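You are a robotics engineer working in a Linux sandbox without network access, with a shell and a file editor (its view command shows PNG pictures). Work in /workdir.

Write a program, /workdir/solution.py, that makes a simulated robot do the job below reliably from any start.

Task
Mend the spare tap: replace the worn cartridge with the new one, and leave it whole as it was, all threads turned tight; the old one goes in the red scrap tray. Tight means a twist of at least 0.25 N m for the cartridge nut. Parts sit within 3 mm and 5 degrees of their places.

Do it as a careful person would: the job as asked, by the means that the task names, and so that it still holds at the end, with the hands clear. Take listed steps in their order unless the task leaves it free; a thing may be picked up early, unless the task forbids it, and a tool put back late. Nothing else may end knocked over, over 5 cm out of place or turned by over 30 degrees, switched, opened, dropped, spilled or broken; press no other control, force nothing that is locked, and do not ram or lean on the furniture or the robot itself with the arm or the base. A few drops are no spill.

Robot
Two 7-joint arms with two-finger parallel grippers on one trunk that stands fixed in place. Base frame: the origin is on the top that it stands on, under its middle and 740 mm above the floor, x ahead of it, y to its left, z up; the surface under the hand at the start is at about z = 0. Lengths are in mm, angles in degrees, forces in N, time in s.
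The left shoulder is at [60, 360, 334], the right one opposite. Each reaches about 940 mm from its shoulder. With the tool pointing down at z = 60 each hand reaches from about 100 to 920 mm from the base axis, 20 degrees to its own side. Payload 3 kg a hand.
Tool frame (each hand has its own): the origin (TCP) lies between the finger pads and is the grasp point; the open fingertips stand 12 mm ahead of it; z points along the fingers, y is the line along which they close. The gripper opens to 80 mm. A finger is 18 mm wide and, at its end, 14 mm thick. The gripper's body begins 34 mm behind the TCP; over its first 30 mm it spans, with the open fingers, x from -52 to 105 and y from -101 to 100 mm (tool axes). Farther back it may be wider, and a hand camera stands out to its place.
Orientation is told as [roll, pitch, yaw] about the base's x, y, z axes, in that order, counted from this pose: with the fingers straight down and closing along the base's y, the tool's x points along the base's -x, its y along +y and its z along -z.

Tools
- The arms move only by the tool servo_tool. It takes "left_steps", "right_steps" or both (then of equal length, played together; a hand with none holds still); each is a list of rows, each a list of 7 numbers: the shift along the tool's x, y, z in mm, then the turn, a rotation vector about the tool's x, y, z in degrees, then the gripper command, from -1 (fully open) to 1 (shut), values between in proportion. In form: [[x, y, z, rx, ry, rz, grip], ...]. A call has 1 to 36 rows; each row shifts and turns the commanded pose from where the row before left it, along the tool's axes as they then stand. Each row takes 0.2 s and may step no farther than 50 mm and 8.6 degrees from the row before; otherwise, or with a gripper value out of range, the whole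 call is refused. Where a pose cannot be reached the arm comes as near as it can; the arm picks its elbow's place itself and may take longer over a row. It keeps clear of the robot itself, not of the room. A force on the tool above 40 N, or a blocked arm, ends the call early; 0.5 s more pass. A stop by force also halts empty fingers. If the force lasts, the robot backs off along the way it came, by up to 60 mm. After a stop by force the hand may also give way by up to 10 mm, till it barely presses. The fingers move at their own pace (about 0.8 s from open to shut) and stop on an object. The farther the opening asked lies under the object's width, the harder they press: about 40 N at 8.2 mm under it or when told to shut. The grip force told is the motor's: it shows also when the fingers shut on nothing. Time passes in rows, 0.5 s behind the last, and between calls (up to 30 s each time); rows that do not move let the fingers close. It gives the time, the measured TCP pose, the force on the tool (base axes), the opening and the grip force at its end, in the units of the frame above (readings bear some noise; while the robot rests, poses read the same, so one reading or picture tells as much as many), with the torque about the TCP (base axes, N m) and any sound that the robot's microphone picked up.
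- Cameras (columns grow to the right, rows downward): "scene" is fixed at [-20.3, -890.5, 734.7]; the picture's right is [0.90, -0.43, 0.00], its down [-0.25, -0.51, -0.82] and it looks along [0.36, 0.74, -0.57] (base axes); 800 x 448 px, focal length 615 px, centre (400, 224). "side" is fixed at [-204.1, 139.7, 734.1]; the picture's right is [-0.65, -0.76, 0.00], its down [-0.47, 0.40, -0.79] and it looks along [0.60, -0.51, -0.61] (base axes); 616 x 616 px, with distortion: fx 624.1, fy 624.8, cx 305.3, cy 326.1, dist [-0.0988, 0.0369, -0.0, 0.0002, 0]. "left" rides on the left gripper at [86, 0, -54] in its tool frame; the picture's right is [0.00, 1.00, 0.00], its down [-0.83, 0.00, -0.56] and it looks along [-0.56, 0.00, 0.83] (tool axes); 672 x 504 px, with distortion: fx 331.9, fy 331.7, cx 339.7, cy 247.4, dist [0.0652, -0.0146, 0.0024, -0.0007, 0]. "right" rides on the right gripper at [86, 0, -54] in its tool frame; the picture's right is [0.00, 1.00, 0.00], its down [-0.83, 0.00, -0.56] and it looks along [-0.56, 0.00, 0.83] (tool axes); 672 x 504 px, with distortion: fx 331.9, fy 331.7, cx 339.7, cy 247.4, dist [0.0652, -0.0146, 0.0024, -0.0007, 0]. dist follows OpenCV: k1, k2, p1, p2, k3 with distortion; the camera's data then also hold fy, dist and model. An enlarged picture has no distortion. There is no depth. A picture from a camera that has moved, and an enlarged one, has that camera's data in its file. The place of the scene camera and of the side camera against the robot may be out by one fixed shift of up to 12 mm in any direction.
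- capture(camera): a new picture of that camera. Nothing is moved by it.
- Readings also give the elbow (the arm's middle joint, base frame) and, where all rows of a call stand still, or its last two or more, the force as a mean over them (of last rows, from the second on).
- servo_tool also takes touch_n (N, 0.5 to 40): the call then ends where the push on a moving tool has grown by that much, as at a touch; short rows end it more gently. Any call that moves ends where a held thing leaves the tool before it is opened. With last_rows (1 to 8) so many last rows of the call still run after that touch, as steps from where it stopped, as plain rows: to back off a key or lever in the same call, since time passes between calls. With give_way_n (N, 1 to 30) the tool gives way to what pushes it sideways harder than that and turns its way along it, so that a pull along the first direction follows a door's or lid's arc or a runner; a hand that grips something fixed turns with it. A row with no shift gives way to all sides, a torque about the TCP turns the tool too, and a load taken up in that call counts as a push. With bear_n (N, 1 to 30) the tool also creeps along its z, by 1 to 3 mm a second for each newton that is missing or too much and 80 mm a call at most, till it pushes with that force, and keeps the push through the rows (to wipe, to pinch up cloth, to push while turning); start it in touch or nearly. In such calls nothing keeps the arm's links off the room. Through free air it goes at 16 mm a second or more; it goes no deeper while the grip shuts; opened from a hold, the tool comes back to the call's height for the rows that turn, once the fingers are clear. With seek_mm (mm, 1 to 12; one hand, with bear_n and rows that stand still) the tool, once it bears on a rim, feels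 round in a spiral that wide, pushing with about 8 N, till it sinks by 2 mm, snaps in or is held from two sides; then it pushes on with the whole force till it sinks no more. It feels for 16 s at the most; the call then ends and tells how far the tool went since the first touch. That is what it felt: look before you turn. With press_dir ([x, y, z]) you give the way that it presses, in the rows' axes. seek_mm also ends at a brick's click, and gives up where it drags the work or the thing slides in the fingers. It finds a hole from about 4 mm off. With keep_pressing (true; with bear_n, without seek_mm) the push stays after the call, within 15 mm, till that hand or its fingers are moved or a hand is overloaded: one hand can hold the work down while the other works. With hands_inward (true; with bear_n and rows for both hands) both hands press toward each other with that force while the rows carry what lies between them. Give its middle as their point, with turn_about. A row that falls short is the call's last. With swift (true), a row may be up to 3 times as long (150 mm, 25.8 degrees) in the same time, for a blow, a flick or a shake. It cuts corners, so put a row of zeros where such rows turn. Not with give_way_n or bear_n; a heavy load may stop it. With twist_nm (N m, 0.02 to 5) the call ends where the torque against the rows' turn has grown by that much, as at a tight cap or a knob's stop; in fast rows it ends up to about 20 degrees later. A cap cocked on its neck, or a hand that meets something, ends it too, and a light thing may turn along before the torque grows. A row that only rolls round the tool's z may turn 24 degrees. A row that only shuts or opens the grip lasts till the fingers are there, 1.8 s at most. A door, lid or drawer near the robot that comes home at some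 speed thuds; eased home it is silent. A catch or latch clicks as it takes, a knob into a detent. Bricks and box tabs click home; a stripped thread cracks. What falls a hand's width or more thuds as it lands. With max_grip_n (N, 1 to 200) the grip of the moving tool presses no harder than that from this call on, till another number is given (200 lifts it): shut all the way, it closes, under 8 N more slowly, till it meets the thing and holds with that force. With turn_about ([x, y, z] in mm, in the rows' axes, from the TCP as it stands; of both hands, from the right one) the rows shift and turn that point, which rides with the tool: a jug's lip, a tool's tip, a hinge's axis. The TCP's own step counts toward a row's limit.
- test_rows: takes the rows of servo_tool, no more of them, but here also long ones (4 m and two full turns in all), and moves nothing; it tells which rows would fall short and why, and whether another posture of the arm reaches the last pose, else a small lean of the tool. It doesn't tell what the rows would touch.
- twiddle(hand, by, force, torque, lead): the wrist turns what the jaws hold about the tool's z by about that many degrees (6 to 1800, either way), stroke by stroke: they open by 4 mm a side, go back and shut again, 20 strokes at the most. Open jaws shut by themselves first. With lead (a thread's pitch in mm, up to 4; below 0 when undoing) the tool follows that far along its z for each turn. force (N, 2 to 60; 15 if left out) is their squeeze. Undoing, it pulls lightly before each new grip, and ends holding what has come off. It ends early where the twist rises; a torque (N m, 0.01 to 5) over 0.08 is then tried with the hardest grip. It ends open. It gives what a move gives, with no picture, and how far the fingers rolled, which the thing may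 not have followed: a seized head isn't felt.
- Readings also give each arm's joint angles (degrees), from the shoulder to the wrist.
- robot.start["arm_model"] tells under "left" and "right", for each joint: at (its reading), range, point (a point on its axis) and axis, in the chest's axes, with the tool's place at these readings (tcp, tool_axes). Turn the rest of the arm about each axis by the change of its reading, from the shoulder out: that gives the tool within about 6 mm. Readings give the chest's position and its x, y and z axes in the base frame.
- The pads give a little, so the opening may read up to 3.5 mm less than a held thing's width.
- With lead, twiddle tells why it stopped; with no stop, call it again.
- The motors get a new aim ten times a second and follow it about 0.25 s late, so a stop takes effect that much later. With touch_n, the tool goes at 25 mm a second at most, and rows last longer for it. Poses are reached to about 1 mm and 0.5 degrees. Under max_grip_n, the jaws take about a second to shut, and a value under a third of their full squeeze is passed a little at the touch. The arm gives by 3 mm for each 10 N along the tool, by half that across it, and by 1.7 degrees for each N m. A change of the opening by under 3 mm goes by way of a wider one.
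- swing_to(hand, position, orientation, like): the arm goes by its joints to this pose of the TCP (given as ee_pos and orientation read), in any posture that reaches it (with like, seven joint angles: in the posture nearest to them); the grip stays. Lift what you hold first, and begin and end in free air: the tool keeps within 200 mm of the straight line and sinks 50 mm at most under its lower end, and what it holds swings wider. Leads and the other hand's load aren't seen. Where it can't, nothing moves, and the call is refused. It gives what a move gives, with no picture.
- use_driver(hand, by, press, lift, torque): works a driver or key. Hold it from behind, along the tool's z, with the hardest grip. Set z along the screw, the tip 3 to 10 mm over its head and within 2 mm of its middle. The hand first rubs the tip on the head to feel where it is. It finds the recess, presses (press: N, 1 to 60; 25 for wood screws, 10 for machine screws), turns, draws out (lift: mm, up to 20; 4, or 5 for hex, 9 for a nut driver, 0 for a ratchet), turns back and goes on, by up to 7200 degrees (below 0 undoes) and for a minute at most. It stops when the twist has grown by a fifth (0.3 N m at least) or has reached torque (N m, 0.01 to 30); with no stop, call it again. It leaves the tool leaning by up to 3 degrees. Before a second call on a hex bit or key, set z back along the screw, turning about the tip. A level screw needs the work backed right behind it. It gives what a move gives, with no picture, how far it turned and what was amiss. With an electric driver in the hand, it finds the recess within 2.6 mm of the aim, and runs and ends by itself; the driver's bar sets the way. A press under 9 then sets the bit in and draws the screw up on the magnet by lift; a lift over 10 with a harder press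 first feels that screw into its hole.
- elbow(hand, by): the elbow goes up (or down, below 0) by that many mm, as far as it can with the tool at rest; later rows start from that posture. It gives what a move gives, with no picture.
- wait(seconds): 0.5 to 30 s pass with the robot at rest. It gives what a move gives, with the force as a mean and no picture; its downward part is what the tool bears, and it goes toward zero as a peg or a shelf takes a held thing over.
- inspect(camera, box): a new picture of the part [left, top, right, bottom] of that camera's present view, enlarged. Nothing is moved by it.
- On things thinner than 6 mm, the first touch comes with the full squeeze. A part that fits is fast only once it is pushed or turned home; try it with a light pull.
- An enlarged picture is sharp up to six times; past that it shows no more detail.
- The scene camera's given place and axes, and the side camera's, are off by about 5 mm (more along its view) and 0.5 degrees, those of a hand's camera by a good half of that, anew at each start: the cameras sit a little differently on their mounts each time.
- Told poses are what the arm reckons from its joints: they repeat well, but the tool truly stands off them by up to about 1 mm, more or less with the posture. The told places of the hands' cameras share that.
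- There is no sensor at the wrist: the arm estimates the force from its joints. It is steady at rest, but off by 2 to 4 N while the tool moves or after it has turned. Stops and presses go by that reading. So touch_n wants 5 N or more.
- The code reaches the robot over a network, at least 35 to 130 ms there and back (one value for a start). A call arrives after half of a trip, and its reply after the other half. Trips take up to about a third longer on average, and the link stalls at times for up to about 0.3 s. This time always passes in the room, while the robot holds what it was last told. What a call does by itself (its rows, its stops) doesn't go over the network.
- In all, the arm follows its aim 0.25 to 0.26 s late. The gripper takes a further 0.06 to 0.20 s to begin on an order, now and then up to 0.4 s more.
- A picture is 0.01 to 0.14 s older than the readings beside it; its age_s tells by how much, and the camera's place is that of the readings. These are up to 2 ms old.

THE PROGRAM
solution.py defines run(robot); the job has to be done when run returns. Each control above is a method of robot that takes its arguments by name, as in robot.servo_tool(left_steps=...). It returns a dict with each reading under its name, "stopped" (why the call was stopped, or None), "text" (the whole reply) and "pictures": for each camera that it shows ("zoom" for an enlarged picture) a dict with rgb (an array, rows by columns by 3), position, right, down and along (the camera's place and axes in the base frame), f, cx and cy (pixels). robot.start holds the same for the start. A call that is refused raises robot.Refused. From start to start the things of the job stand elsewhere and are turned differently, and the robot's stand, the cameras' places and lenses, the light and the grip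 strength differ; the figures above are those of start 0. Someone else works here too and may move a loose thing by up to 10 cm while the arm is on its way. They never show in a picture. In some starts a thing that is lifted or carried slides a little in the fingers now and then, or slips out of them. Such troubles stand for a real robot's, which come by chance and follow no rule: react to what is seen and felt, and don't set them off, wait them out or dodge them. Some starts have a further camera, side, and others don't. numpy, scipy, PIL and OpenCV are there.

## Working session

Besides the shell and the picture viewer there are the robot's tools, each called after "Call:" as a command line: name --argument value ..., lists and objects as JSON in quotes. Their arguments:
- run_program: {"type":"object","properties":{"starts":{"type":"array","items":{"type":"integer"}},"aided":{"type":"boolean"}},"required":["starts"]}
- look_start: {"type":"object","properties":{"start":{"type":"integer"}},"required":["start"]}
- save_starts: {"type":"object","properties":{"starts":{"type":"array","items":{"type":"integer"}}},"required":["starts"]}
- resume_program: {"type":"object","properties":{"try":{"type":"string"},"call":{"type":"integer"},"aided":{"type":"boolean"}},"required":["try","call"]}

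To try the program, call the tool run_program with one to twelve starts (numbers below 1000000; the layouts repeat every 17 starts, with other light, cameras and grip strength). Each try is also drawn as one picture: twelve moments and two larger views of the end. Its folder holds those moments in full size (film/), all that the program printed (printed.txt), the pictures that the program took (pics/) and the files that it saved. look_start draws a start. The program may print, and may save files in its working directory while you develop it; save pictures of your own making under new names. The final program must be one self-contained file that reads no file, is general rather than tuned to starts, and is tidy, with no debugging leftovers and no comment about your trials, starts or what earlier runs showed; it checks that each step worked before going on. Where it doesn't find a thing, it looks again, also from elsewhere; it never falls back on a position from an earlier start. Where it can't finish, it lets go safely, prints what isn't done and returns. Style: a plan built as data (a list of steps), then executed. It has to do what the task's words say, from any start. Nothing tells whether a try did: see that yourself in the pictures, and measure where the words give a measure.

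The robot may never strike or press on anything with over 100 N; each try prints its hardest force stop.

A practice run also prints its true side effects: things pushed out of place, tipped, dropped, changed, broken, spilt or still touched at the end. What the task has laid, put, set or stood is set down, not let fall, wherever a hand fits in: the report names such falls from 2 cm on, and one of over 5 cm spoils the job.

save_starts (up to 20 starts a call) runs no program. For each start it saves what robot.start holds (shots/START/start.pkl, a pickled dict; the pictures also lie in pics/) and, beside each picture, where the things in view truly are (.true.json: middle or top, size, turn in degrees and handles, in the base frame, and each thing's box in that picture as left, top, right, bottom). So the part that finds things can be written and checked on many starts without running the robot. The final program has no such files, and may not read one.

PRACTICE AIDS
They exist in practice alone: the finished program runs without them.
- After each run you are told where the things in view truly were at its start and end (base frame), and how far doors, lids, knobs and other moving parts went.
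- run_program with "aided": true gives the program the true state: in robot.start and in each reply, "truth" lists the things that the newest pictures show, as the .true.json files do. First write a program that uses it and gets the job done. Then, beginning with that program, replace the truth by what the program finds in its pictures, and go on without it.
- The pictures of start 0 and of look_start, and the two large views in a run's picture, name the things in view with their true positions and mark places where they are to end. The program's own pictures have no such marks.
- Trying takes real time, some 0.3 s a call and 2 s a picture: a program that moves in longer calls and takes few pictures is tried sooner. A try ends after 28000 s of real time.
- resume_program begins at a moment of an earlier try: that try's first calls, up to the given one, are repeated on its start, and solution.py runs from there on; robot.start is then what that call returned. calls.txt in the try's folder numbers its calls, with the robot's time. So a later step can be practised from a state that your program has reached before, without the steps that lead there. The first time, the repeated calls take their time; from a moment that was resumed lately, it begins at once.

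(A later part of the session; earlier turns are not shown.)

```bash
cd /workdir; cat src/a_geometry.py src/b_shapes.py src/c_things.py
```

```text
"""Mend the spare tap: strip it, swap its cartridge, and build it up again.

The left arm does the work and sees with its own hand camera; the right arm is
turned out of the way. Poses are 4x4 matrices in the base frame, lengths are in
mm and angles in degrees. The job itself is the list PLAN at the end.
"""
import itertools
import math
import re
from contextlib import suppress
from dataclasses import dataclass
from functools import cache, cached_property
from typing import NamedTuple

import cv2
import numpy as np
from scipy.ndimage import gaussian_filter1d
from scipy.optimize import least_squares
from scipy.spatial import ConvexHull, cKDTree
from scipy.spatial.transform import Rotation


class Mishap(Exception):
    """Something went wrong that a fresh look and another attempt may put right."""


class Misplaced(Mishap):
    """A thing was found to stand elsewhere than thought, before any harm was done."""


class OutOfReach(Mishap):
    """The hand cannot get to where it is needed."""


class Unfinished(Exception):
    """A step of the plan cannot be done."""


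# ---------------------------------------------------------------- poses

def shift(x=0.0, y=0.0, z=0.0):
    pose = np.eye(4)
    pose[:3, 3] = x, y, z
    return pose


def turn(roll=0.0, pitch=0.0, yaw=0.0):
    pose = np.eye(4)
    pose[:3, :3] = Rotation.from_euler("xyz", [roll, pitch, yaw], degrees=True).as_matrix()
    return pose


DOWN = turn(pitch=180)
inverse = np.linalg.inv


def moved(pose, points):
    return np.asarray(points, float) @ pose[:3, :3].T + pose[:3, 3]


def length(vectors):
    return np.linalg.norm(vectors, axis=-1)


def unit(vectors):
    return vectors / np.maximum(length(vectors), 1e-9)[..., None]


def wrapped(angle, middle=0.0, period=360.0):
    return (angle - middle + period / 2) % period - period / 2 + middle


def bearing(vector):
    return math.degrees(math.atan2(vector[1], vector[0]))


def tilt_of(pose):
    return math.degrees(math.acos(np.clip(pose[2, 2], -1, 1)))


def raised(pose, height):
    return shift(z=height) @ pose


def backed_off(tool, distance):
    return tool @ shift(z=-distance)


def screw(motion, about=(0, 0, 0)):
    """A small shift and a small turn (in radians) about a point, as a pose."""
    pose = shift(*np.add(about, motion[:3]))
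    pose[:3, :3] = Rotation.from_rotvec(motion[3:]).as_matrix()
    return pose @ shift(*np.negative(about))


def span(half, step):
    return np.arange(-half, half + step / 2, step)


def lattice(xs, ys, zs):
    return np.array(list(itertools.product(xs, ys, zs)), float)


def cheapest_first(entries):
    return sorted(entries, key=lambda entry: entry[0])


def tool_pose(position, yaw, lean=0.0):
    """Fingers down; a lean above 0 swings them toward the camera's side."""
    return shift(*position) @ turn(pitch=lean, yaw=yaw) @ DOWN


def tool_coordinates(pose):
    """x, y, z, roll, pitch and yaw of a tool pose, the yaw within the wrist's range."""
    roll, pitch, yaw = Rotation.from_matrix((pose @ DOWN)[:3, :3]).as_euler("xyz", degrees=True)
    return np.array([*pose[:3, 3], roll, pitch, wrapped(yaw, WRIST_MIDDLE)])


def tool_yaw(pose):
    return tool_coordinates(pose)[5]


def glide(start, end, step=40.0, eased=True):
    """Tool poses on the straight way from start to end, one for each row."""
    first, last = tool_coordinates(start), tool_coordinates(end)
    rows = max(length((last - first)[:3]) / step, length((last - first)[3:]) / 7.5, 1e-3)
    shares = np.linspace(0, 1, math.ceil(rows * (math.pi / 2 if eased else 1)) + 1)[1:]
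    if eased:
        shares = (1 - np.cos(math.pi * shares)) / 2
    return [shift(*c[:3]) @ turn(*c[3:]) @ DOWN for c in first + np.outer(shares, last - first)]


# ---------------------------------------------------------------- shapes

class Lathe:
    """A solid of revolution about z. Its (radius, z) outline runs anticlockwise."""

    CELL, RIM = 0.2, 4.0

    def __init__(self, *outline, at=np.eye(4)):
        self.at = at
        self.corners = np.array(outline, float)
        self.sides = np.roll(self.corners, -1, axis=0) - self.corners
        self.normals = unit(self.sides[:, ::-1] * [1, -1])
        self.low = np.array([0, self.corners[:, 1].min() - self.RIM])
        self.high = self.corners.max(axis=0) + self.RIM
        columns, rows = np.round((self.high - self.low) / self.CELL).astype(int) + 1
        solid = np.zeros((rows, columns), np.uint8)
        cv2.fillPoly(solid, [np.round((self.corners - self.low) / self.CELL).astype(np.int32)], 1)
        self.field = self.CELL * (cv2.distanceTransform(1 - solid, cv2.DIST_L2, 5)
                                  - cv2.distanceTransform(solid, cv2.DIST_L2, 5))

    def distance(self, points):
        flat = np.stack([np.hypot(points[..., 0], points[..., 1]), points[..., 2]], axis=-1)
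        near = np.clip(flat, self.low, self.high)
        cell = np.round((near - self.low) / self.CELL).astype(int)
        return self.field[cell[..., 1], cell[..., 0]] + length(flat - near)

    @staticmethod
    def spun(flat, angles):
        """Points or directions (radius, z) set round the axis at these angles."""
        radius, z, angles = np.broadcast_arrays(flat[..., 0], flat[..., 1], angles)
        return np.stack([radius * np.cos(angles), radius * np.sin(angles), z], axis=-1)

    def surface(self, spacing):
        for corner, side in zip(self.corners, self.sides):
            for flat in corner + np.outer(shares_of(length(side), spacing), side):
                if flat[0] > 0:
                    yield self.spun(flat, math.tau * shares_of(math.tau * flat[0], spacing))

    def lines(self, eye, spacing):
        """Points and tangents of the creases and silhouettes that an eye might see."""
        for i, (corner, side, normal) in enumerate(zip(self.corners, self.sides, self.normals)):
            if corner[0] > 0:
                angles = math.tau * shares_of(math.tau * corner[0], spacing)
                ring = self.spun(corner, angles)
                before, after = (np.sum(self.spun(n, angles) * (eye - ring), axis=1) > 0
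                                 for n in (self.normals[i - 1], normal))
                keep = before | after if self.normals[i - 1] @ normal < 0.78 else before != after
                yield ring[keep], self.spun(np.array([1, 0]), angles[keep] + math.pi / 2)
            if normal[0] > 0.05:
                reach = corner[0] - normal[1] * (eye[2] - corner[1]) / normal[0]
                if abs(reach) < length(eye[:2]):
                    flat = corner + np.outer(shares_of(length(side), spacing), side)
                    for sign in (-1, 1):
                        angle = math.atan2(eye[1], eye[0]) + sign * math.acos(reach / length(eye[:2]))
                        yield self.spun(flat, angle), self.spun(unit(side) + 0 * flat, angle)


class Block:
    """A box between two opposite corners."""

    def __init__(self, low, high, at=np.eye(4)):
        self.at = at @ shift(*np.add(low, high) / 2)
        self.half = np.abs(np.subtract(high, low)) / 2

    def distance(self, points):
        beyond = np.abs(points) - self.half
        return length(np.maximum(beyond, 0)) + np.minimum(beyond.max(axis=-1), 0)

    def surface(self, spacing):
        steps = [np.linspace(-h, h, math.ceil(2 * h / spacing) + 1) for h in self.half]
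        grid = np.stack(np.meshgrid(*steps), axis=-1).reshape(-1, 3)
        yield grid[self.distance(grid) > -1e-6]

    def lines(self, eye, spacing):
        for axis, signs in itertools.product(range(3), itertools.product((-1, 1), repeat=2)):
            tangent = np.eye(3)[axis]
            along = (2 * shares_of(2 * self.half[axis], spacing) - 1) * self.half[axis]
            points = np.insert(signs, axis, 0) * self.half + np.outer(along, tangent)
            yield points, tangent + 0 * points


def shares_of(extent, spacing):
    count = max(1, round(extent / spacing))
    return (np.arange(count) + 0.5) / count


class Shape:
    """A rigid body made of lathes, blocks and other shapes."""

    def __init__(self, *pieces, at=np.eye(4)):
        self.at = at
        self.pieces = [(piece, inverse(piece.at)) for piece in pieces]

    def distance(self, points):
        """How far each point is outside the body; below 0 within it."""
        return np.min([piece.distance(moved(back, points)) for piece, back in self.pieces], axis=0)

    def surface(self, spacing):
        return [moved(piece.at, points) for piece, _ in self.pieces for points in piece.surface(spacing)]

    @cached_property
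    def cloud(self):
        return np.vstack(self.surface(4.0))

    @cached_property
    def hull(self):
        return self.cloud[ConvexHull(self.cloud).vertices]

    @cached_property
    def middle(self):
        return (self.cloud.min(axis=0) + self.cloud.max(axis=0)) / 2

    @cached_property
    def radius(self):
        return length(self.cloud - self.middle).max()

    def lines(self, eye, spacing):
        return [(moved(piece.at, points), tangents @ piece.at[:3, :3].T) for piece, back in self.pieces
                for points, tangents in piece.lines(moved(back, eye), spacing)]

    def hides(self, points, eye):
        """For each point, whether the body lies between it and the eye."""
        rays, reach = unit(eye - points), length(eye - points)
        travelled = np.full(len(points), 1.0)
        hidden = np.zeros(len(points), bool)
        live = np.flatnonzero(length(np.cross(self.middle - points, rays)) < self.radius)
        while len(live):
            gap = self.distance(points[live] + rays[live] * travelled[live, None])
            hidden[live] = gap < -0.45
            travelled[live] += np.maximum(gap, 1.0)
            live = live[~hidden[live] & (travelled[live] < reach[live] - 45)]
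        return hidden


def lowest(shape, pose):
    return moved(pose, shape.hull)[:, 2].min()


def mismatch(shape, pose, other_pose):
    return length(moved(pose, shape.hull) - moved(other_pose, shape.hull)).max()


def clearance(shape, pose, points):
    near = points[length(points - moved(pose, shape.middle)) < shape.radius + 30]
    return shape.distance(moved(inverse(pose), near)).min(initial=30.0)


def has_room(shape, pose, others):
    """Whether a body at this pose would keep out of the table and the other bodies."""
    points = moved(pose, shape.cloud[::3])
    depths = np.min([points[:, 2] + 2] + [body.distance(moved(inverse(at), points)) for body, at in others], axis=0)
    return np.mean(depths < -3) < 0.05


def settled(shape, pose, floor):
    """How a body comes to rest on a floor from this pose: upright, on its side or upside down."""
    axis = unit(np.cross(pose[:3, 2], (0, 0, 1))) * math.radians(wrapped(tilt_of(pose), period=90))
    pose = screw([0, 0, 0, *axis], moved(pose, shape.middle)) @ pose
    return raised(pose, floor - lowest(shape, pose))


# ---------------------------------------------------------------- the robot and the things

OWN_SHOULDER, IDLE_SHOULDER = np.array([60.0, 360.0]), np.array([60.0, -360.0])
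WRIST_MIDDLE = -115.0
FULLY_OPEN = 80.0
CAMERA = (86.0, 0.0, -54.0)
MOST_SLANT = 58.0
WRIST = Shape(Lathe((0, -75), (45, -75), (60, -40), (60, 40), (45, 75), (0, 75), at=shift(88, 0, -210) @ turn(roll=90)))


@cache
def finger_shapes(opening):
    inner = opening / 2
    return [Shape(block) for side in (-1, 1) for block in (
        Block((-9, side * inner, -10), (9, side * (inner + 14), 12)),
        Block((-11, side * inner, -34), (11, side * (inner + 26), -10)))]


@cache
def hand_shape(opening):
    return Shape(*finger_shapes(opening),
                 Block((-32, -101, -130), (32, 101, -34)),
                 Block((-52, -45, -130), (0, 45, -40)),
                 Block((60, -25, -110), (108, 25, -34)),
                 Block((-70, -70, -290), (70, 70, -130)))


def hand_and_wrist(tool, opening):
    """Their shapes and poses; the wrist stands out toward its own shoulder."""
    side = bearing(moved(inverse(tool), (*OWN_SHOULDER, tool[2, 3])))
    return [(hand_shape(opening), tool), (WRIST, tool @ turn(yaw=side))]


class Handhold(NamedTuple):
    point: tuple              # between the fingers, in the thing's frame
    width: float
    spacing: int = 15         # degrees between the directions in which they can shut on it
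    endwise: bool = False     # they shut along the thing's axis, not across it
    short_by: float = 0.0     # how far the TCP stays behind the point

    @property
    def is_round(self):
        return self.spacing < 90

    @property
    def opening(self):
        return min(self.width + 16, FULLY_OPEN)

    def grip(self, yaw, lean):
        """The tool's pose in the thing's frame."""
        return backed_off(shift(*self.point) @ turn(roll=90 * self.endwise) @ tool_pose((0, 0, 0), yaw, lean), self.short_by)


def by_the_ends(height, short_by):
    return Handhold((0, 0, height / 2), height, spacing=180, endwise=True, short_by=short_by)


ANY_TILT = tuple((tilt, 0) for tilt in (0, 15, 30, 50, 70, 90, 110, 130, 150, 165, 180))


@dataclass(eq=False)
class Thing:
    """A thing's own frame has its origin under its middle and its z along its axis."""
    name: str
    shape: Shape
    colour: tuple = None         # hue and least saturation; None for steel
    postures: tuple = ANY_TILT   # (tilt, spin about its axis) in which it may come to rest
    round: bool = False          # any turn about its axis will do
    snaps: bool = False          # it is held in the tap by a catch
    seat: float = 0.0            # height of its foot in the whole tap
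    entry: float = 0.0           # height of its foot where it is just clear of the tap
    handholds: tuple = ()        # it is put on the tap by the first

    @property
    def centre(self):
        """About where its weight is."""
        return self.shape.middle * (0.3, 0, 1)


TAP = Thing("tap", Shape(
    Block((-44, -44, 0), (44, 44, 11)), Block((-12, -68, 0), (12, 68, 3)),
    Lathe((0, 11), (31, 11), (31, 14), (27.5, 15), (27.5, 62), (21, 62), (21, 84), (18.5, 84), (18.5, 58), (0, 58)),
    Lathe((0, 0), (10.5, 0), (10.5, 88), (0, 88), at=shift(20, 0, 38) @ turn(pitch=74)),
    Lathe((0, 43), (10.5, 43), (10.5, 58), (7, 66), (0, 71), at=shift(110))))
TRAY_FLOOR = 4.0
TRAY = Thing("scrap tray", Shape(
    Block((-50, -50, 0), (50, 50, TRAY_FLOOR)),
    *(Block((46, -50, 0), (50, 50, 25), at=turn(yaw=yaw)) for yaw in (0, 90, 180, 270))),
    colour=(8, 0.27))
DOTS = np.array([(0, 7, 25.3), (0, -7, 25.3)])
LEVER = Thing("lever", Shape(
    Lathe((0, 0), (19, 0), (19, 14.7), (0, 14.7)), Lathe((0, 14.7), (19, 14.7), (18.8, 20.7), (16, 25), (0, 25)),
    Block((17, -6.5, 16.7), (72.4, 6.5, 21.6)),
    *(Lathe((0, -5), (2.75, -5), (2.75, 0), (0, 0), at=shift(*dot)) for dot in DOTS)),
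    postures=((0, 0), (17, 0), (90, 80), (90, -80), (180, 0)),
    snaps=True, seat=108, entry=124,
    handholds=(Handhold((0, 0, 16), 38), Handhold((50, 0, 19), 13, spacing=180), Handhold((0, 0, -3), 38),
               by_the_ends(25, 12), Handhold((50, 0, 19), 5, spacing=180, endwise=True)))
DOME = Thing("dome", Shape(
    Lathe((26, 0), (27.65, 0), (27.65, 35), (26.3, 39.5), (23, 42.8), (18.5, 44.3), (13.4, 44.3), (13.4, 42.3),
          (18, 42.3), (22, 41), (25, 38), (26, 35))),
    round=True, snaps=True, seat=62, entry=124,
    handholds=(Handhold((0, 0, 31.5), 55), Handhold((0, 0, 10), 55), by_the_ends(44, 24)))
NUT_RIM = Handhold((0, 0, 18.5), 49)
NUT = Thing("cartridge nut", Shape(
    Lathe((22, 0), (24.5, 0), (24.5, 20), (24, 23), (12.7, 23), (12.7, 21), (22, 21))),
    colour=(-73, 0.45), round=True, seat=74, entry=124,
    handholds=(NUT_RIM, Handhold((0, 0, -2), 49), by_the_ends(23, 22)))
CARTRIDGE = Shape(
    Lathe((0, 0), (17.5, 0), (17.5, 35.7), (12.1, 35.7), (12.1, 47), (11, 48), (0, 48)),
    Block((-4.5, -4.5, 48), (4.5, 4.5, 65.5)), Block((-20.4, -3.8, 12), (-17, 3.8, 30)))
STEM = Handhold((0, 0, 62), 9, spacing=90)
CARTRIDGE_HOLDS = (STEM, Handhold((0, 0, 52), 24), Handhold((0, 0, 30), 35), by_the_ends(65.5, 3))
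WORN = Thing("worn cartridge", CARTRIDGE, colour=(-42, 0.09), seat=58, entry=84, handholds=CARTRIDGE_HOLDS)
NEW = Thing("new cartridge", CARTRIDGE, colour=(122, 0.3), seat=58, entry=84, handholds=CARTRIDGE_HOLDS)

THREAD_PITCH, THREAD_TURNS = 2.0, 3.0
THREAD_LENGTH = THREAD_PITCH * THREAD_TURNS
LEAST_TWIST, PROVING_TWIST, MOST_TWIST = 0.25, 0.4, 1.3   # N m
WRIST_GIVE = 1.7                                          # degrees for each N m
```

```bash
cd /workdir; cat src/d_vision.py src/e_arm.py
```

```text
# ---------------------------------------------------------------- seeing

# A thing counts as seen when this share of its outline is found: where it is expected, and anywhere else.
SURE, VERY_SURE = 0.55, 0.68


def blurred(image, sigma):
    return cv2.GaussianBlur(np.asarray(image, np.float32), (0, 0), sigma)


def widened(image, by):
    return cv2.dilate(np.asarray(image, np.float32), np.ones((2 * by + 1,) * 2, np.uint8))


def level_grid(middle, half, cell):
    """A square of points on a level plane."""
    xs, ys = np.meshgrid(span(half, cell), span(half, cell))
    return np.dstack([xs, ys, 0 * xs]) + middle


def peaks(scores, count, apart):
    """Indices of the highest local maxima of a map."""
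    tops = np.argwhere((scores == widened(scores, apart)) & (scores > 0))
    return [tuple(top) for top in tops[np.argsort(-scores[tuple(tops.T)])[:count]]]


class Eye:
    """The left hand's camera, with the error of its mount and its colour cast."""

    def __init__(self, arm):
        self.arm = arm
        self.mount = np.eye(4)
        self.first = View(self, arm.robot.start["pictures"]["left"], arm.pose, arm.width)
        self.cast = np.median(self.first.chroma[self.first.free == 0], axis=0)

    def look(self, point=None, radius=None):
        """A picture without distortion: of all in view, or enlarged about a point."""
        size = np.array(self.first.free.shape[::-1])
        middle = half = size / 2
        if point is not None:
            point = moved(self.first.tool @ inverse(self.arm.pose), point)
            half = half * min(1, radius / self.first.pixel_size(point) / half[1])
            middle = np.clip(self.first.pixels(point), half, size - half)
        reply = self.arm.robot.inspect(camera="left", box=[int(v) for v in (*middle - half, *middle + half)])
        return View(self, reply["pictures"]["zoom"], self.arm.pose, self.arm.width)


class View:
    """One picture from the hand camera, in logarithms of brightness."""

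    def __init__(self, camera, picture, tool, opening):
        self.camera, self.tool = camera, tool
        self.told = np.eye(4)
        self.told[:3] = np.transpose([picture[key] for key in ("right", "down", "along", "position")])
        self.focal, self.centre = picture["f"], np.array([picture["cx"], picture["cy"]]) - 0.5
        self.image = np.log(np.asarray(picture["rgb"], np.float32) + 12)
        self.remount()
        self.free = np.ones(self.image.shape[:2], np.float32)
        for finger in finger_shapes(round(opening)):
            self.cover(finger, tool)

    def remount(self):
        pose = self.told @ self.camera.mount
        self.eye, self.back = pose[:3, 3], inverse(pose)

    def pixels(self, points):
        local = moved(self.back, points)
        return self.focal * local[..., :2] / np.maximum(local[..., 2:], 1.0) + self.centre

    def pixel_size(self, point):
        return max(moved(self.back, point)[2], 30.0) / self.focal

    def sample(self, image, points):
        """The values of an image at a 2-D array of points."""
        return cv2.remap(image, self.pixels(points).astype(np.float32), None, cv2.INTER_LINEAR)

    def patch(self, shape, pose):
        """The pixels that a body takes up."""
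        hull = cv2.convexHull(np.round(self.pixels(moved(pose, shape.cloud))).astype(np.int32))
        return cv2.fillConvexPoly(np.zeros_like(self.free), hull, 1)

    def cover(self, shape, pose):
        """Leave a body's pixels out of all that follows."""
        self.free *= 1 - widened(self.patch(shape, pose), 3)

    def shows(self, points):
        return self.sample(self.free, points) > 0.99

    @property
    def chroma(self):
        smooth = blurred(self.image, 1.0)
        return smooth[..., ::2] - smooth[..., 1:2]

    def coloured_like(self, thing):
        chroma = self.chroma - self.camera.cast
        if thing.colour is None:
            return length(chroma) < 0.3
        hue, saturation = thing.colour
        return chroma @ turn(yaw=hue)[:2, 0] > np.maximum(saturation, 0.94 * length(chroma))

    @cached_property
    def noise(self):
        return 0.7 * np.median(length(gaussian_filter1d(cv2.blur(self.image, (1, 5)), 1.0, axis=1, order=1)))

    @cached_property
    def edges(self):
        """Each sharp edge as a vector of length up to 1 at twice its angle."""
        dy, dx = np.gradient(blurred(self.image, 1.0), axis=(0, 1))
        slope = np.sqrt((dx * dx + dy * dy).sum(axis=2))
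        ridge = np.maximum(slope - blurred(slope, 2.5), 0) ** 2
        doubled = np.dstack([(dx * dx - dy * dy).sum(axis=2), (2 * dx * dy).sum(axis=2)])
        return unit(doubled) * (ridge / (ridge + (1.5 * np.median(slope)) ** 2 + 1e-9))[..., None]

    def outline(self, shape, pose, others, spacing):
        """Points on the shape's visible edges, and the directions along these."""
        points, along = map(np.vstack, zip(*shape.lines(moved(inverse(pose), self.eye), spacing)))
        points, along = moved(pose, points), along @ pose[:3, :3].T
        seen = self.shows(points[None])[0] & (length(np.cross(along, unit(points - self.eye))) > 0.25)
        for body, at in [(shape, pose), *others]:
            seen[seen] = ~body.hides(moved(inverse(at), points[seen]), moved(inverse(at), self.eye))
        return points[seen], along[seen]

    def crossings(self, points, along, reach):
        """Looks across each edge point: gives the directions, the offsets and the strength of an edge at each."""
        pixel = self.pixel_size(points.mean(axis=0))
        across = unit(np.cross(along, points - self.eye))
        offsets = 0.7 * pixel * span(math.ceil(reach / (0.7 * pixel)) + 4, 1)
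        lines = points[:, None] + across[:, None] * offsets[:, None]
        values = np.mean([self.sample(self.image, lines + along[:, None] * slide)
                          for slide in span(1, 0.5) * max(0.7, pixel)], axis=0)
        slope = length(gaussian_filter1d(values, 1.4, axis=1, order=1, mode="nearest"))
        ridge = np.maximum(slope - gaussian_filter1d(slope, 4, axis=1), 0) ** 2
        is_peak = slope == cv2.dilate(slope, np.ones((1, 3), np.uint8))
        return across, offsets, is_peak * ridge / (ridge + (1.5 * self.noise) ** 2 + 1e-9)


def find_dots(views, middle, half, cell):
    """Pairs of a red and a blue dot like those on the lever, level with `middle`, the clearest first."""
    grid = level_grid(middle, half, cell)
    maps = []
    for view in views:
        warmth = view.sample(view.image, grid) @ np.float32([1, -0.3, -0.7])
        spots = blurred(warmth, 1.5 / cell) - blurred(warmth, 3.5 / cell)
        maps.append(spots * (blurred(view.shows(grid), 3 / cell) > 0.95))
    spots = np.median(maps, axis=0)

    def lone_spots(signed):
        for peak in peaks(signed, 40, round(4 / cell)):
            away = length(grid - grid[peak])
            strength = signed[peak] - signed[abs(away - 7) < cell / 2].max()
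            if strength > 0.05:
                weights = np.maximum(signed / signed[peak] - 0.5, 0) * (away < 4)
                yield strength, np.tensordot(weights, grid, 2) / weights.sum()

    pairs = [(min(red[0], blue[0]), np.array([red[1], blue[1]]))
             for red, blue in itertools.product(lone_spots(spots), lone_spots(-spots))
             if abs(length(red[1] - blue[1]) - length(DOTS[0] - DOTS[1])) < 2.5]
    return [dots for _, dots in sorted(pairs, key=lambda pair: -pair[0])]


def calibrate(sightings, lever):
    """The camera's true place on its mount and the lever's pose, from (view, dots) seen from several sides."""
    seen = [(view.told, unit(moved(view.back, dots)), length(dots - view.eye)) for view, dots in sightings]

    def unpack(values):
        return screw(values[:6]), shift(*values[6:9]) @ lever @ turn(yaw=values[9])

    def errors(values):
        mount, pose = unpack(values)
        misses = [(unit(moved(inverse(told @ mount) @ pose, DOTS)) - rays) * far[:, None] / (0.08 + 0.0005 * far[0])
                  for told, rays, far in seen]
        return np.concatenate([np.ravel(misses), values[:3] / (2, 2, 5), values[3:6] / 0.005, [values[8] / 0.7]])

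    values = np.zeros(10)
    for loss in ("soft_l1", "cauchy"):
        values = least_squares(errors, values, x_scale=[1, 1, 1, .005, .005, .005, 1, 1, 1, 1], loss=loss, f_scale=3).x
    return unpack(values)


class Fit(NamedTuple):
    pose: np.ndarray
    share: float = 0.0            # of the visible outline that lies on edges
    evidence: float = -math.inf   # grows with the length of outline found, and falls with that missed


def refine(shape, pose, views, others, slack, axes=np.eye(4)):
    """Pull the shape's outline onto the nearest edges.

    slack tells how freely it may shift along (mm) and turn about (degrees) the given axes.
    """
    freedom = np.kron(np.eye(2), axes[:3, :3]) * [*slack[:3], *np.radians(slack[3:])]
    gone = np.zeros(6)
    for widths in ((1.8, 1.8, 1.4, 1.2), (1.4, 1.2, 1.0, 0.8), (0.8, 0.6, 0.5), (0.5, 0.35, 0.35)):
        middle, looks = moved(pose, shape.middle), []
        for view in views:
            points, along = view.outline(shape, pose, others, 1.5)
            if len(points):
                across, offsets, strength = view.crossings(points, along, 3 * widths[0])
                effect = np.hstack([across, np.cross(points - middle, across)]) @ freedom
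                looks.append((effect, offsets, strength, max(0.7 * view.pixel_size(middle), 0.55 * (len(views) > 1))))
        if not looks:
            return Fit(pose)
        motion = np.zeros(6)
        for width in widths:
            stiffness, pull, found = np.eye(6), -gone, []
            for effect, offsets, strength, finest in looks:
                misses = (offsets - (effect @ motion)[:, None]) / max(width, finest)
                votes = strength * np.exp(-0.5 * misses ** 2)
                trust = 0.1 / (votes.sum(axis=1) + 0.3) / max(width, finest) ** 2
                stiffness += effect.T * (trust * votes.sum(axis=1)) @ effect
                pull += effect.T @ (trust * (votes @ offsets))
                found.append((strength * (abs(misses) < 1.5)).max(axis=1))
            motion = np.linalg.solve(stiffness, pull)
        pose, gone = screw(freedom @ motion, middle) @ pose, gone + motion
    found = np.concatenate(found)
    return Fit(pose, found.sum() / (len(found) + 10), np.sum(found - 0.45))


def best_fit(shape, guesses, offsets, views, others, slack, axes):
    """Slide each guessed pose by each offset, and refine the few that lie best on the edges."""
    spread = [blurred(view.edges, max(1.4 / view.pixel_size(guesses[0][:3, 3]), 1)) for view in views]
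    ranked = []
    for guess in guesses:
        total, count = np.zeros(len(offsets)), 30 * len(views)
        for view, edges in zip(views, spread):
            points, along = view.outline(shape, guess, others, 3.5)
            if len(points):
                u, v = unit(view.pixels(points + along) - view.pixels(points)).T
                total += np.einsum("opc,cp->o", view.sample(edges, offsets[:, None] + points), [v * v - u * u, -2 * u * v])
                count += len(points)
        ranked.append((total.max() / count, shift(*offsets[total.argmax()]) @ guess))
    ranked.sort(key=lambda entry: -entry[0])
    poses = itertools.islice((pose for _, pose in ranked if has_room(shape, pose, others)), 8)
    return max((refine(shape, pose, views, others, slack, axes) for pose in poses),
               key=lambda fit: fit.evidence, default=Fit(guesses[0]))


def locate(thing, guesses, offsets, views, others, slack, axes=np.eye(4), sure=SURE):
    """The thing's pose, if its outline and its colour are found near one of the guesses; else None.

    One view alone may not show a cartridge's key, so it can only change the guessed spin a little.
    """
    fit = best_fit(thing.shape, guesses, offsets, views, others, slack, axes)
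    if not thing.round:
        spins = [fit.pose @ turn(yaw=spin) for spin in span(180 if len(views) > 1 else 40, 10)]
        fit = best_fit(thing.shape, spins, lattice(*[span(1.5, 1.5)] * 3) * np.sign(slack[:3]), views, others, slack, axes)
    colours = np.concatenate([view.coloured_like(thing)[view.patch(thing.shape, fit.pose) * view.free > 0]
                              for view in views])
    return fit.pose if fit.share > sure and colours.mean() > 0.15 else None


def find_tray(views, middle, half):
    """The pose of the square that holds the most of the tray's colour, if it holds enough; else None."""
    cell = 2.0
    grid = level_grid((*middle[:2], TRAY.shape.middle[2]), half, cell)
    votes = np.mean([view.sample((2 * view.coloured_like(TRAY) - 1) * view.free, grid) for view in views], axis=0)
    found = [(0.3, None)]
    for yaw in range(0, 90, 5):
        square = TRAY.shape.distance(moved(turn(yaw=-yaw), level_grid((0, 0, 1), 72, cell))) < 0
        scores = blurred(cv2.filter2D(votes, -1, square / square.sum(), borderType=cv2.BORDER_CONSTANT), 2)
        found += [(scores[peak], shift(*grid[peak][:2]) @ turn(yaw=yaw)) for peak in peaks(scores, 1, 1)]
    return max(found, key=lambda entry: entry[0])[1]


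def likely_places(thing, views, earlier_views):
    """Places on the table with edges of the thing's colour that the earlier views, if any, do not have."""
    grid = level_grid((*np.mean([view.eye[:2] for view in views], axis=0), 20), 400, 2.0)
    total = 0
    for view, earlier in itertools.zip_longest(views, earlier_views):
        edges = view.sample(widened(length(view.edges) > 0.4, 1) * widened(view.coloured_like(thing), 1) * view.free, grid)
        if earlier:
            edges *= earlier.sample(1 - widened(length(earlier.edges) > 0.2, 3), grid)
        total += blurred(edges, thing.shape.radius / 4)
    return [grid[peak] for peak in peaks(total, 10, 15) if total[peak] > 0.1]


def relief(views):
    """Points on whatever is not level with the table: along each ray, the height at which the views agree."""
    eye = np.mean([view.eye for view in views], axis=0)
    rays = (level_grid((*eye[:2], 0), 440, 2.0) - eye) / eye[2]
    details = [(blurred(view.image, 0.8) - blurred(view.image, 3)).mean(axis=2) for view in views]
    layers = [np.dstack([detail * view.free, view.free]) for view, detail in zip(views, details)]
    best, heights, on_table = np.zeros((3, *rays.shape[:2]))
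    for height in range(-40, 300, 4):
        points = eye + rays * (eye[2] - height)
        values, shown = np.moveaxis([view.sample(layer, points) for view, layer in zip(views, layers)], -1, 0)
        energy = (values ** 2).sum(axis=0)
        shared = (values.sum(axis=0) ** 2 - energy) / np.maximum(shown.sum(axis=0) - 1, 2)
        agreement = blurred(shared, 3) / (blurred(energy, 3) + 0.02 ** 2)
        heights[agreement > best] = height
        best = np.maximum(best, agreement)
        if abs(height) < 9:
            on_table = np.maximum(on_table, agreement)
    points = (eye + rays * (eye[2] - heights)[..., None])[best > np.maximum(0.7, on_table + 0.25)]
    return points[cKDTree(points).query_ball_point(points, 10, return_length=True) > 25][::7]


# ---------------------------------------------------------------- moving

OPEN_SPACE = np.array([330.0, -100.0])
FELL_SHORT = "the arm fell short of its aim"
TRACKING_NOISE = np.diag(np.repeat([0.5, 0.005], 3) ** 2)   # mm and radians


class Arm:
    """The left arm. `pose` is what it reads; `aim` is the pose that its rows are counted from.

    A stop leaves the aim unknown, so it is estimated from the readings; `doubt` is its covariance.
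    """

    def __init__(self, robot):
        self.robot = robot
        self.sounds = []
        self.read(robot.start)
        self.aim, self.doubt = self.pose, TRACKING_NOISE
        self.opening = min(self.width, FULLY_OPEN)

    def read(self, reply):
        self.pose = shift(*reply["left_ee_pos"]) @ turn(*reply["left_orientation"]) @ DOWN
        self.width = reply["left_width"]
        for heard in re.findall(r"^heard:.*", reply["text"], re.MULTILINE):
            self.sounds += re.findall("snap|pop", heard)

    def rows(self, stations):
        """Rows through the stations, each a tool pose or a new opening of the fingers."""
        rows, aim, opening = [], self.aim, self.opening
        for station in stations:
            step = np.eye(4)
            if np.isscalar(station):
                opening = min(station, FULLY_OPEN)
            else:
                step, aim = inverse(aim) @ station, station
            motion = [*step[:3, 3], *Rotation.from_matrix(step[:3, :3]).as_rotvec(degrees=True)]
            rows.append([round(float(v), 4) for v in (*motion, 1 - 2 * opening / FULLY_OPEN)])
        return rows, aim, opening

    def play(self, stations, **options):
        """Go through the stations. Gives why the robot stopped early, or None."""
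        for first in range(0, len(stations), 36):
            rows, aim, opening = self.rows(stations[first:first + 36])
            reply = self.robot.servo_tool(left_steps=rows, **options)
            self.read(reply)
            carry = np.eye(6)
            carry[:3, 3:] = np.cross((aim - self.aim)[:3, 3], np.eye(3))
            self.aim, self.doubt, self.opening = aim, carry @ self.doubt @ carry.T, opening
            stop = FELL_SHORT if "out of reach" in reply["text"] else reply["stopped"]
            if stop:
                self.aim, self.doubt = self.pose, 100 * TRACKING_NOISE
                return stop
        return None

    def reaches(self, way):
        """Whether the arm can go through these poses without meeting the robot."""
        stations = []
        for start, end in zip([self.aim, *way], way):
            stations += glide(start, end, eased=False)[::-6][::-1]
        try:
            return "short" not in self.robot.test_rows(left_steps=self.rows(stations)[0])["text"]
        except self.robot.Refused:
            return False

    def move(self, *way, step=40.0):
        """Go through free air, and learn the aim better from where the hand comes to rest."""
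        stop = self.play([pose for start, end in zip([self.aim, *way], way) for pose in glide(start, end, step)])
        if stop:
            raise (OutOfReach if stop == FELL_SHORT else Mishap)(stop)
        error = [*(self.pose - self.aim)[:3, 3], *Rotation.from_matrix((self.pose @ inverse(self.aim))[:3, :3]).as_rotvec()]
        gain = self.doubt @ inverse(self.doubt + TRACKING_NOISE)
        self.aim = screw(gain @ error, self.aim[:3, 3]) @ self.aim
        self.doubt = self.doubt - gain @ self.doubt + 0.003 * TRACKING_NOISE

    def feel(self, target, force, step=4.0):
        """Creep toward the target till something resists. Gives the way that is left."""
        way, left, doubt = unit((target - self.aim)[:3, 3]), math.inf, self.doubt
        for _ in range(4):
            stop = self.play(glide(self.aim, target, step, eased=False), touch_n=force)
            before, left = left, (target - self.pose)[:3, 3] @ way
            if not stop or "on the row's line" not in stop:
                break
            self.aim, self.doubt = shift(*-left * way) @ target, doubt + TRACKING_NOISE
            if before - left < 1.0 or left < 1.5:
                break
        return left

    def fingers(self, opening):
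        self.play([opening])


def crowding(tool):
    """Roughly how many mm a hand at this pose comes too near to the robot's own parts or limits."""
    corners = moved(tool, [(0, -105, -40), (0, 105, -40), (-60, 0, -50), (108, 0, -50)])[:, :2]
    wrist = moved(tool, (0, 0, -210))[:2]
    return max(0, 127 - length(corners - IDLE_SHOULDER).min(), 168 - length(wrist - IDLE_SHOULDER),
               65 - length(corners).min(), 122 - length(wrist), abs(length(wrist - OWN_SHOULDER) - 530) - 242,
               4 * (abs(tool_yaw(tool) - WRIST_MIDDLE) - 145))


def easiest_yaw(point):
    """The yaw that turns the hand's narrow side to the idle arm."""
    return wrapped(bearing(IDLE_SHOULDER - point[:2]), WRIST_MIDDLE)


def toward_open_space(tool, distance):
    way = OPEN_SPACE - tool[:2, 3]
    return shift(*unit(way) * min(distance, length(way))) @ tool


class Bench:
    """Knows where everything is, and takes the hand past it."""

    def __init__(self, robot):
        self.robot = robot
        self.arm = Arm(robot)
        self.poses = {}                    # thing -> where it stands
        self.clutter = np.empty((0, 3))    # points on everything else that rises from the table
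        self.held = self.hold = None       # the thing in the fingers, and its pose in the tool frame
        self.handhold = None               # the one that the fingers last shut on

    def bodies(self, *apart_from):
        return [(thing.shape, pose) for thing, pose in self.poses.items() if thing not in apart_from]

    def obstacles(self, *apart_from):
        return np.vstack([self.clutter] + [moved(pose, shape.cloud) for shape, pose in self.bodies(*apart_from)])

    def seat_of(self, thing):
        return raised(self.poses[TAP], thing.seat)

    def on_tap(self, pose):
        return length((pose - self.poses[TAP])[:2, 3]) < 30 and pose[2, 3] > 45

    def riders(self, tool):
        """Shapes and poses of all that goes with the hand to this pose."""
        if self.held:
            return [(self.held.shape, tool @ self.hold), *hand_and_wrist(tool, self.handhold.width)]
        return hand_and_wrist(tool, FULLY_OPEN)

    def is_clear(self, way, margin):
        points = self.obstacles()
        return all(min(clearance(shape, pose, points), lowest(shape, pose)) > margin
                   for start, end in zip(way, way[1:]) for tool in glide(start, end, 15, eased=False)
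                   for shape, pose in self.riders(tool))

    def way_to(self, target, *onward):
        """A way up, across and down to the target from which the arm can go onward, or None."""
        start = self.arm.aim
        if not self.is_clear([raised(target, 45), target], 3):
            return None
        for detour in (0, 130):
            for height in np.arange(min(start[2, 3], target[2, 3]), 420, 15):
                first, last = (raised(end, max(0, height - end[2, 3])) for end in (start, target))
                way = [first, *(toward_open_space(end, detour) for end in (first, last) if detour), last]
                if self.is_clear(way, 14):
                    if self.arm.reaches([*way, target, *onward]):
                        return [*way, target]
                    break
        return None

    def go_to(self, target, *onward):
        """Whether the hand could be taken to the target, with the poses onward from it in reach."""
        for _ in range(2):
            way = self.way_to(target, *onward)
            if way is None:
                break
            with suppress(OutOfReach):
                self.arm.move(*way)
                return True
        return False

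    def go_to_first(self, choices, what, tries=300):
        """Each choice is (target, poses onward from it, result). Goes to the first that can be done."""
        for target, onward, result in itertools.islice(choices, tries):
            if self.go_to(target, *onward):
                return result
        raise OutOfReach(f"the arm finds no way to {what}")
```

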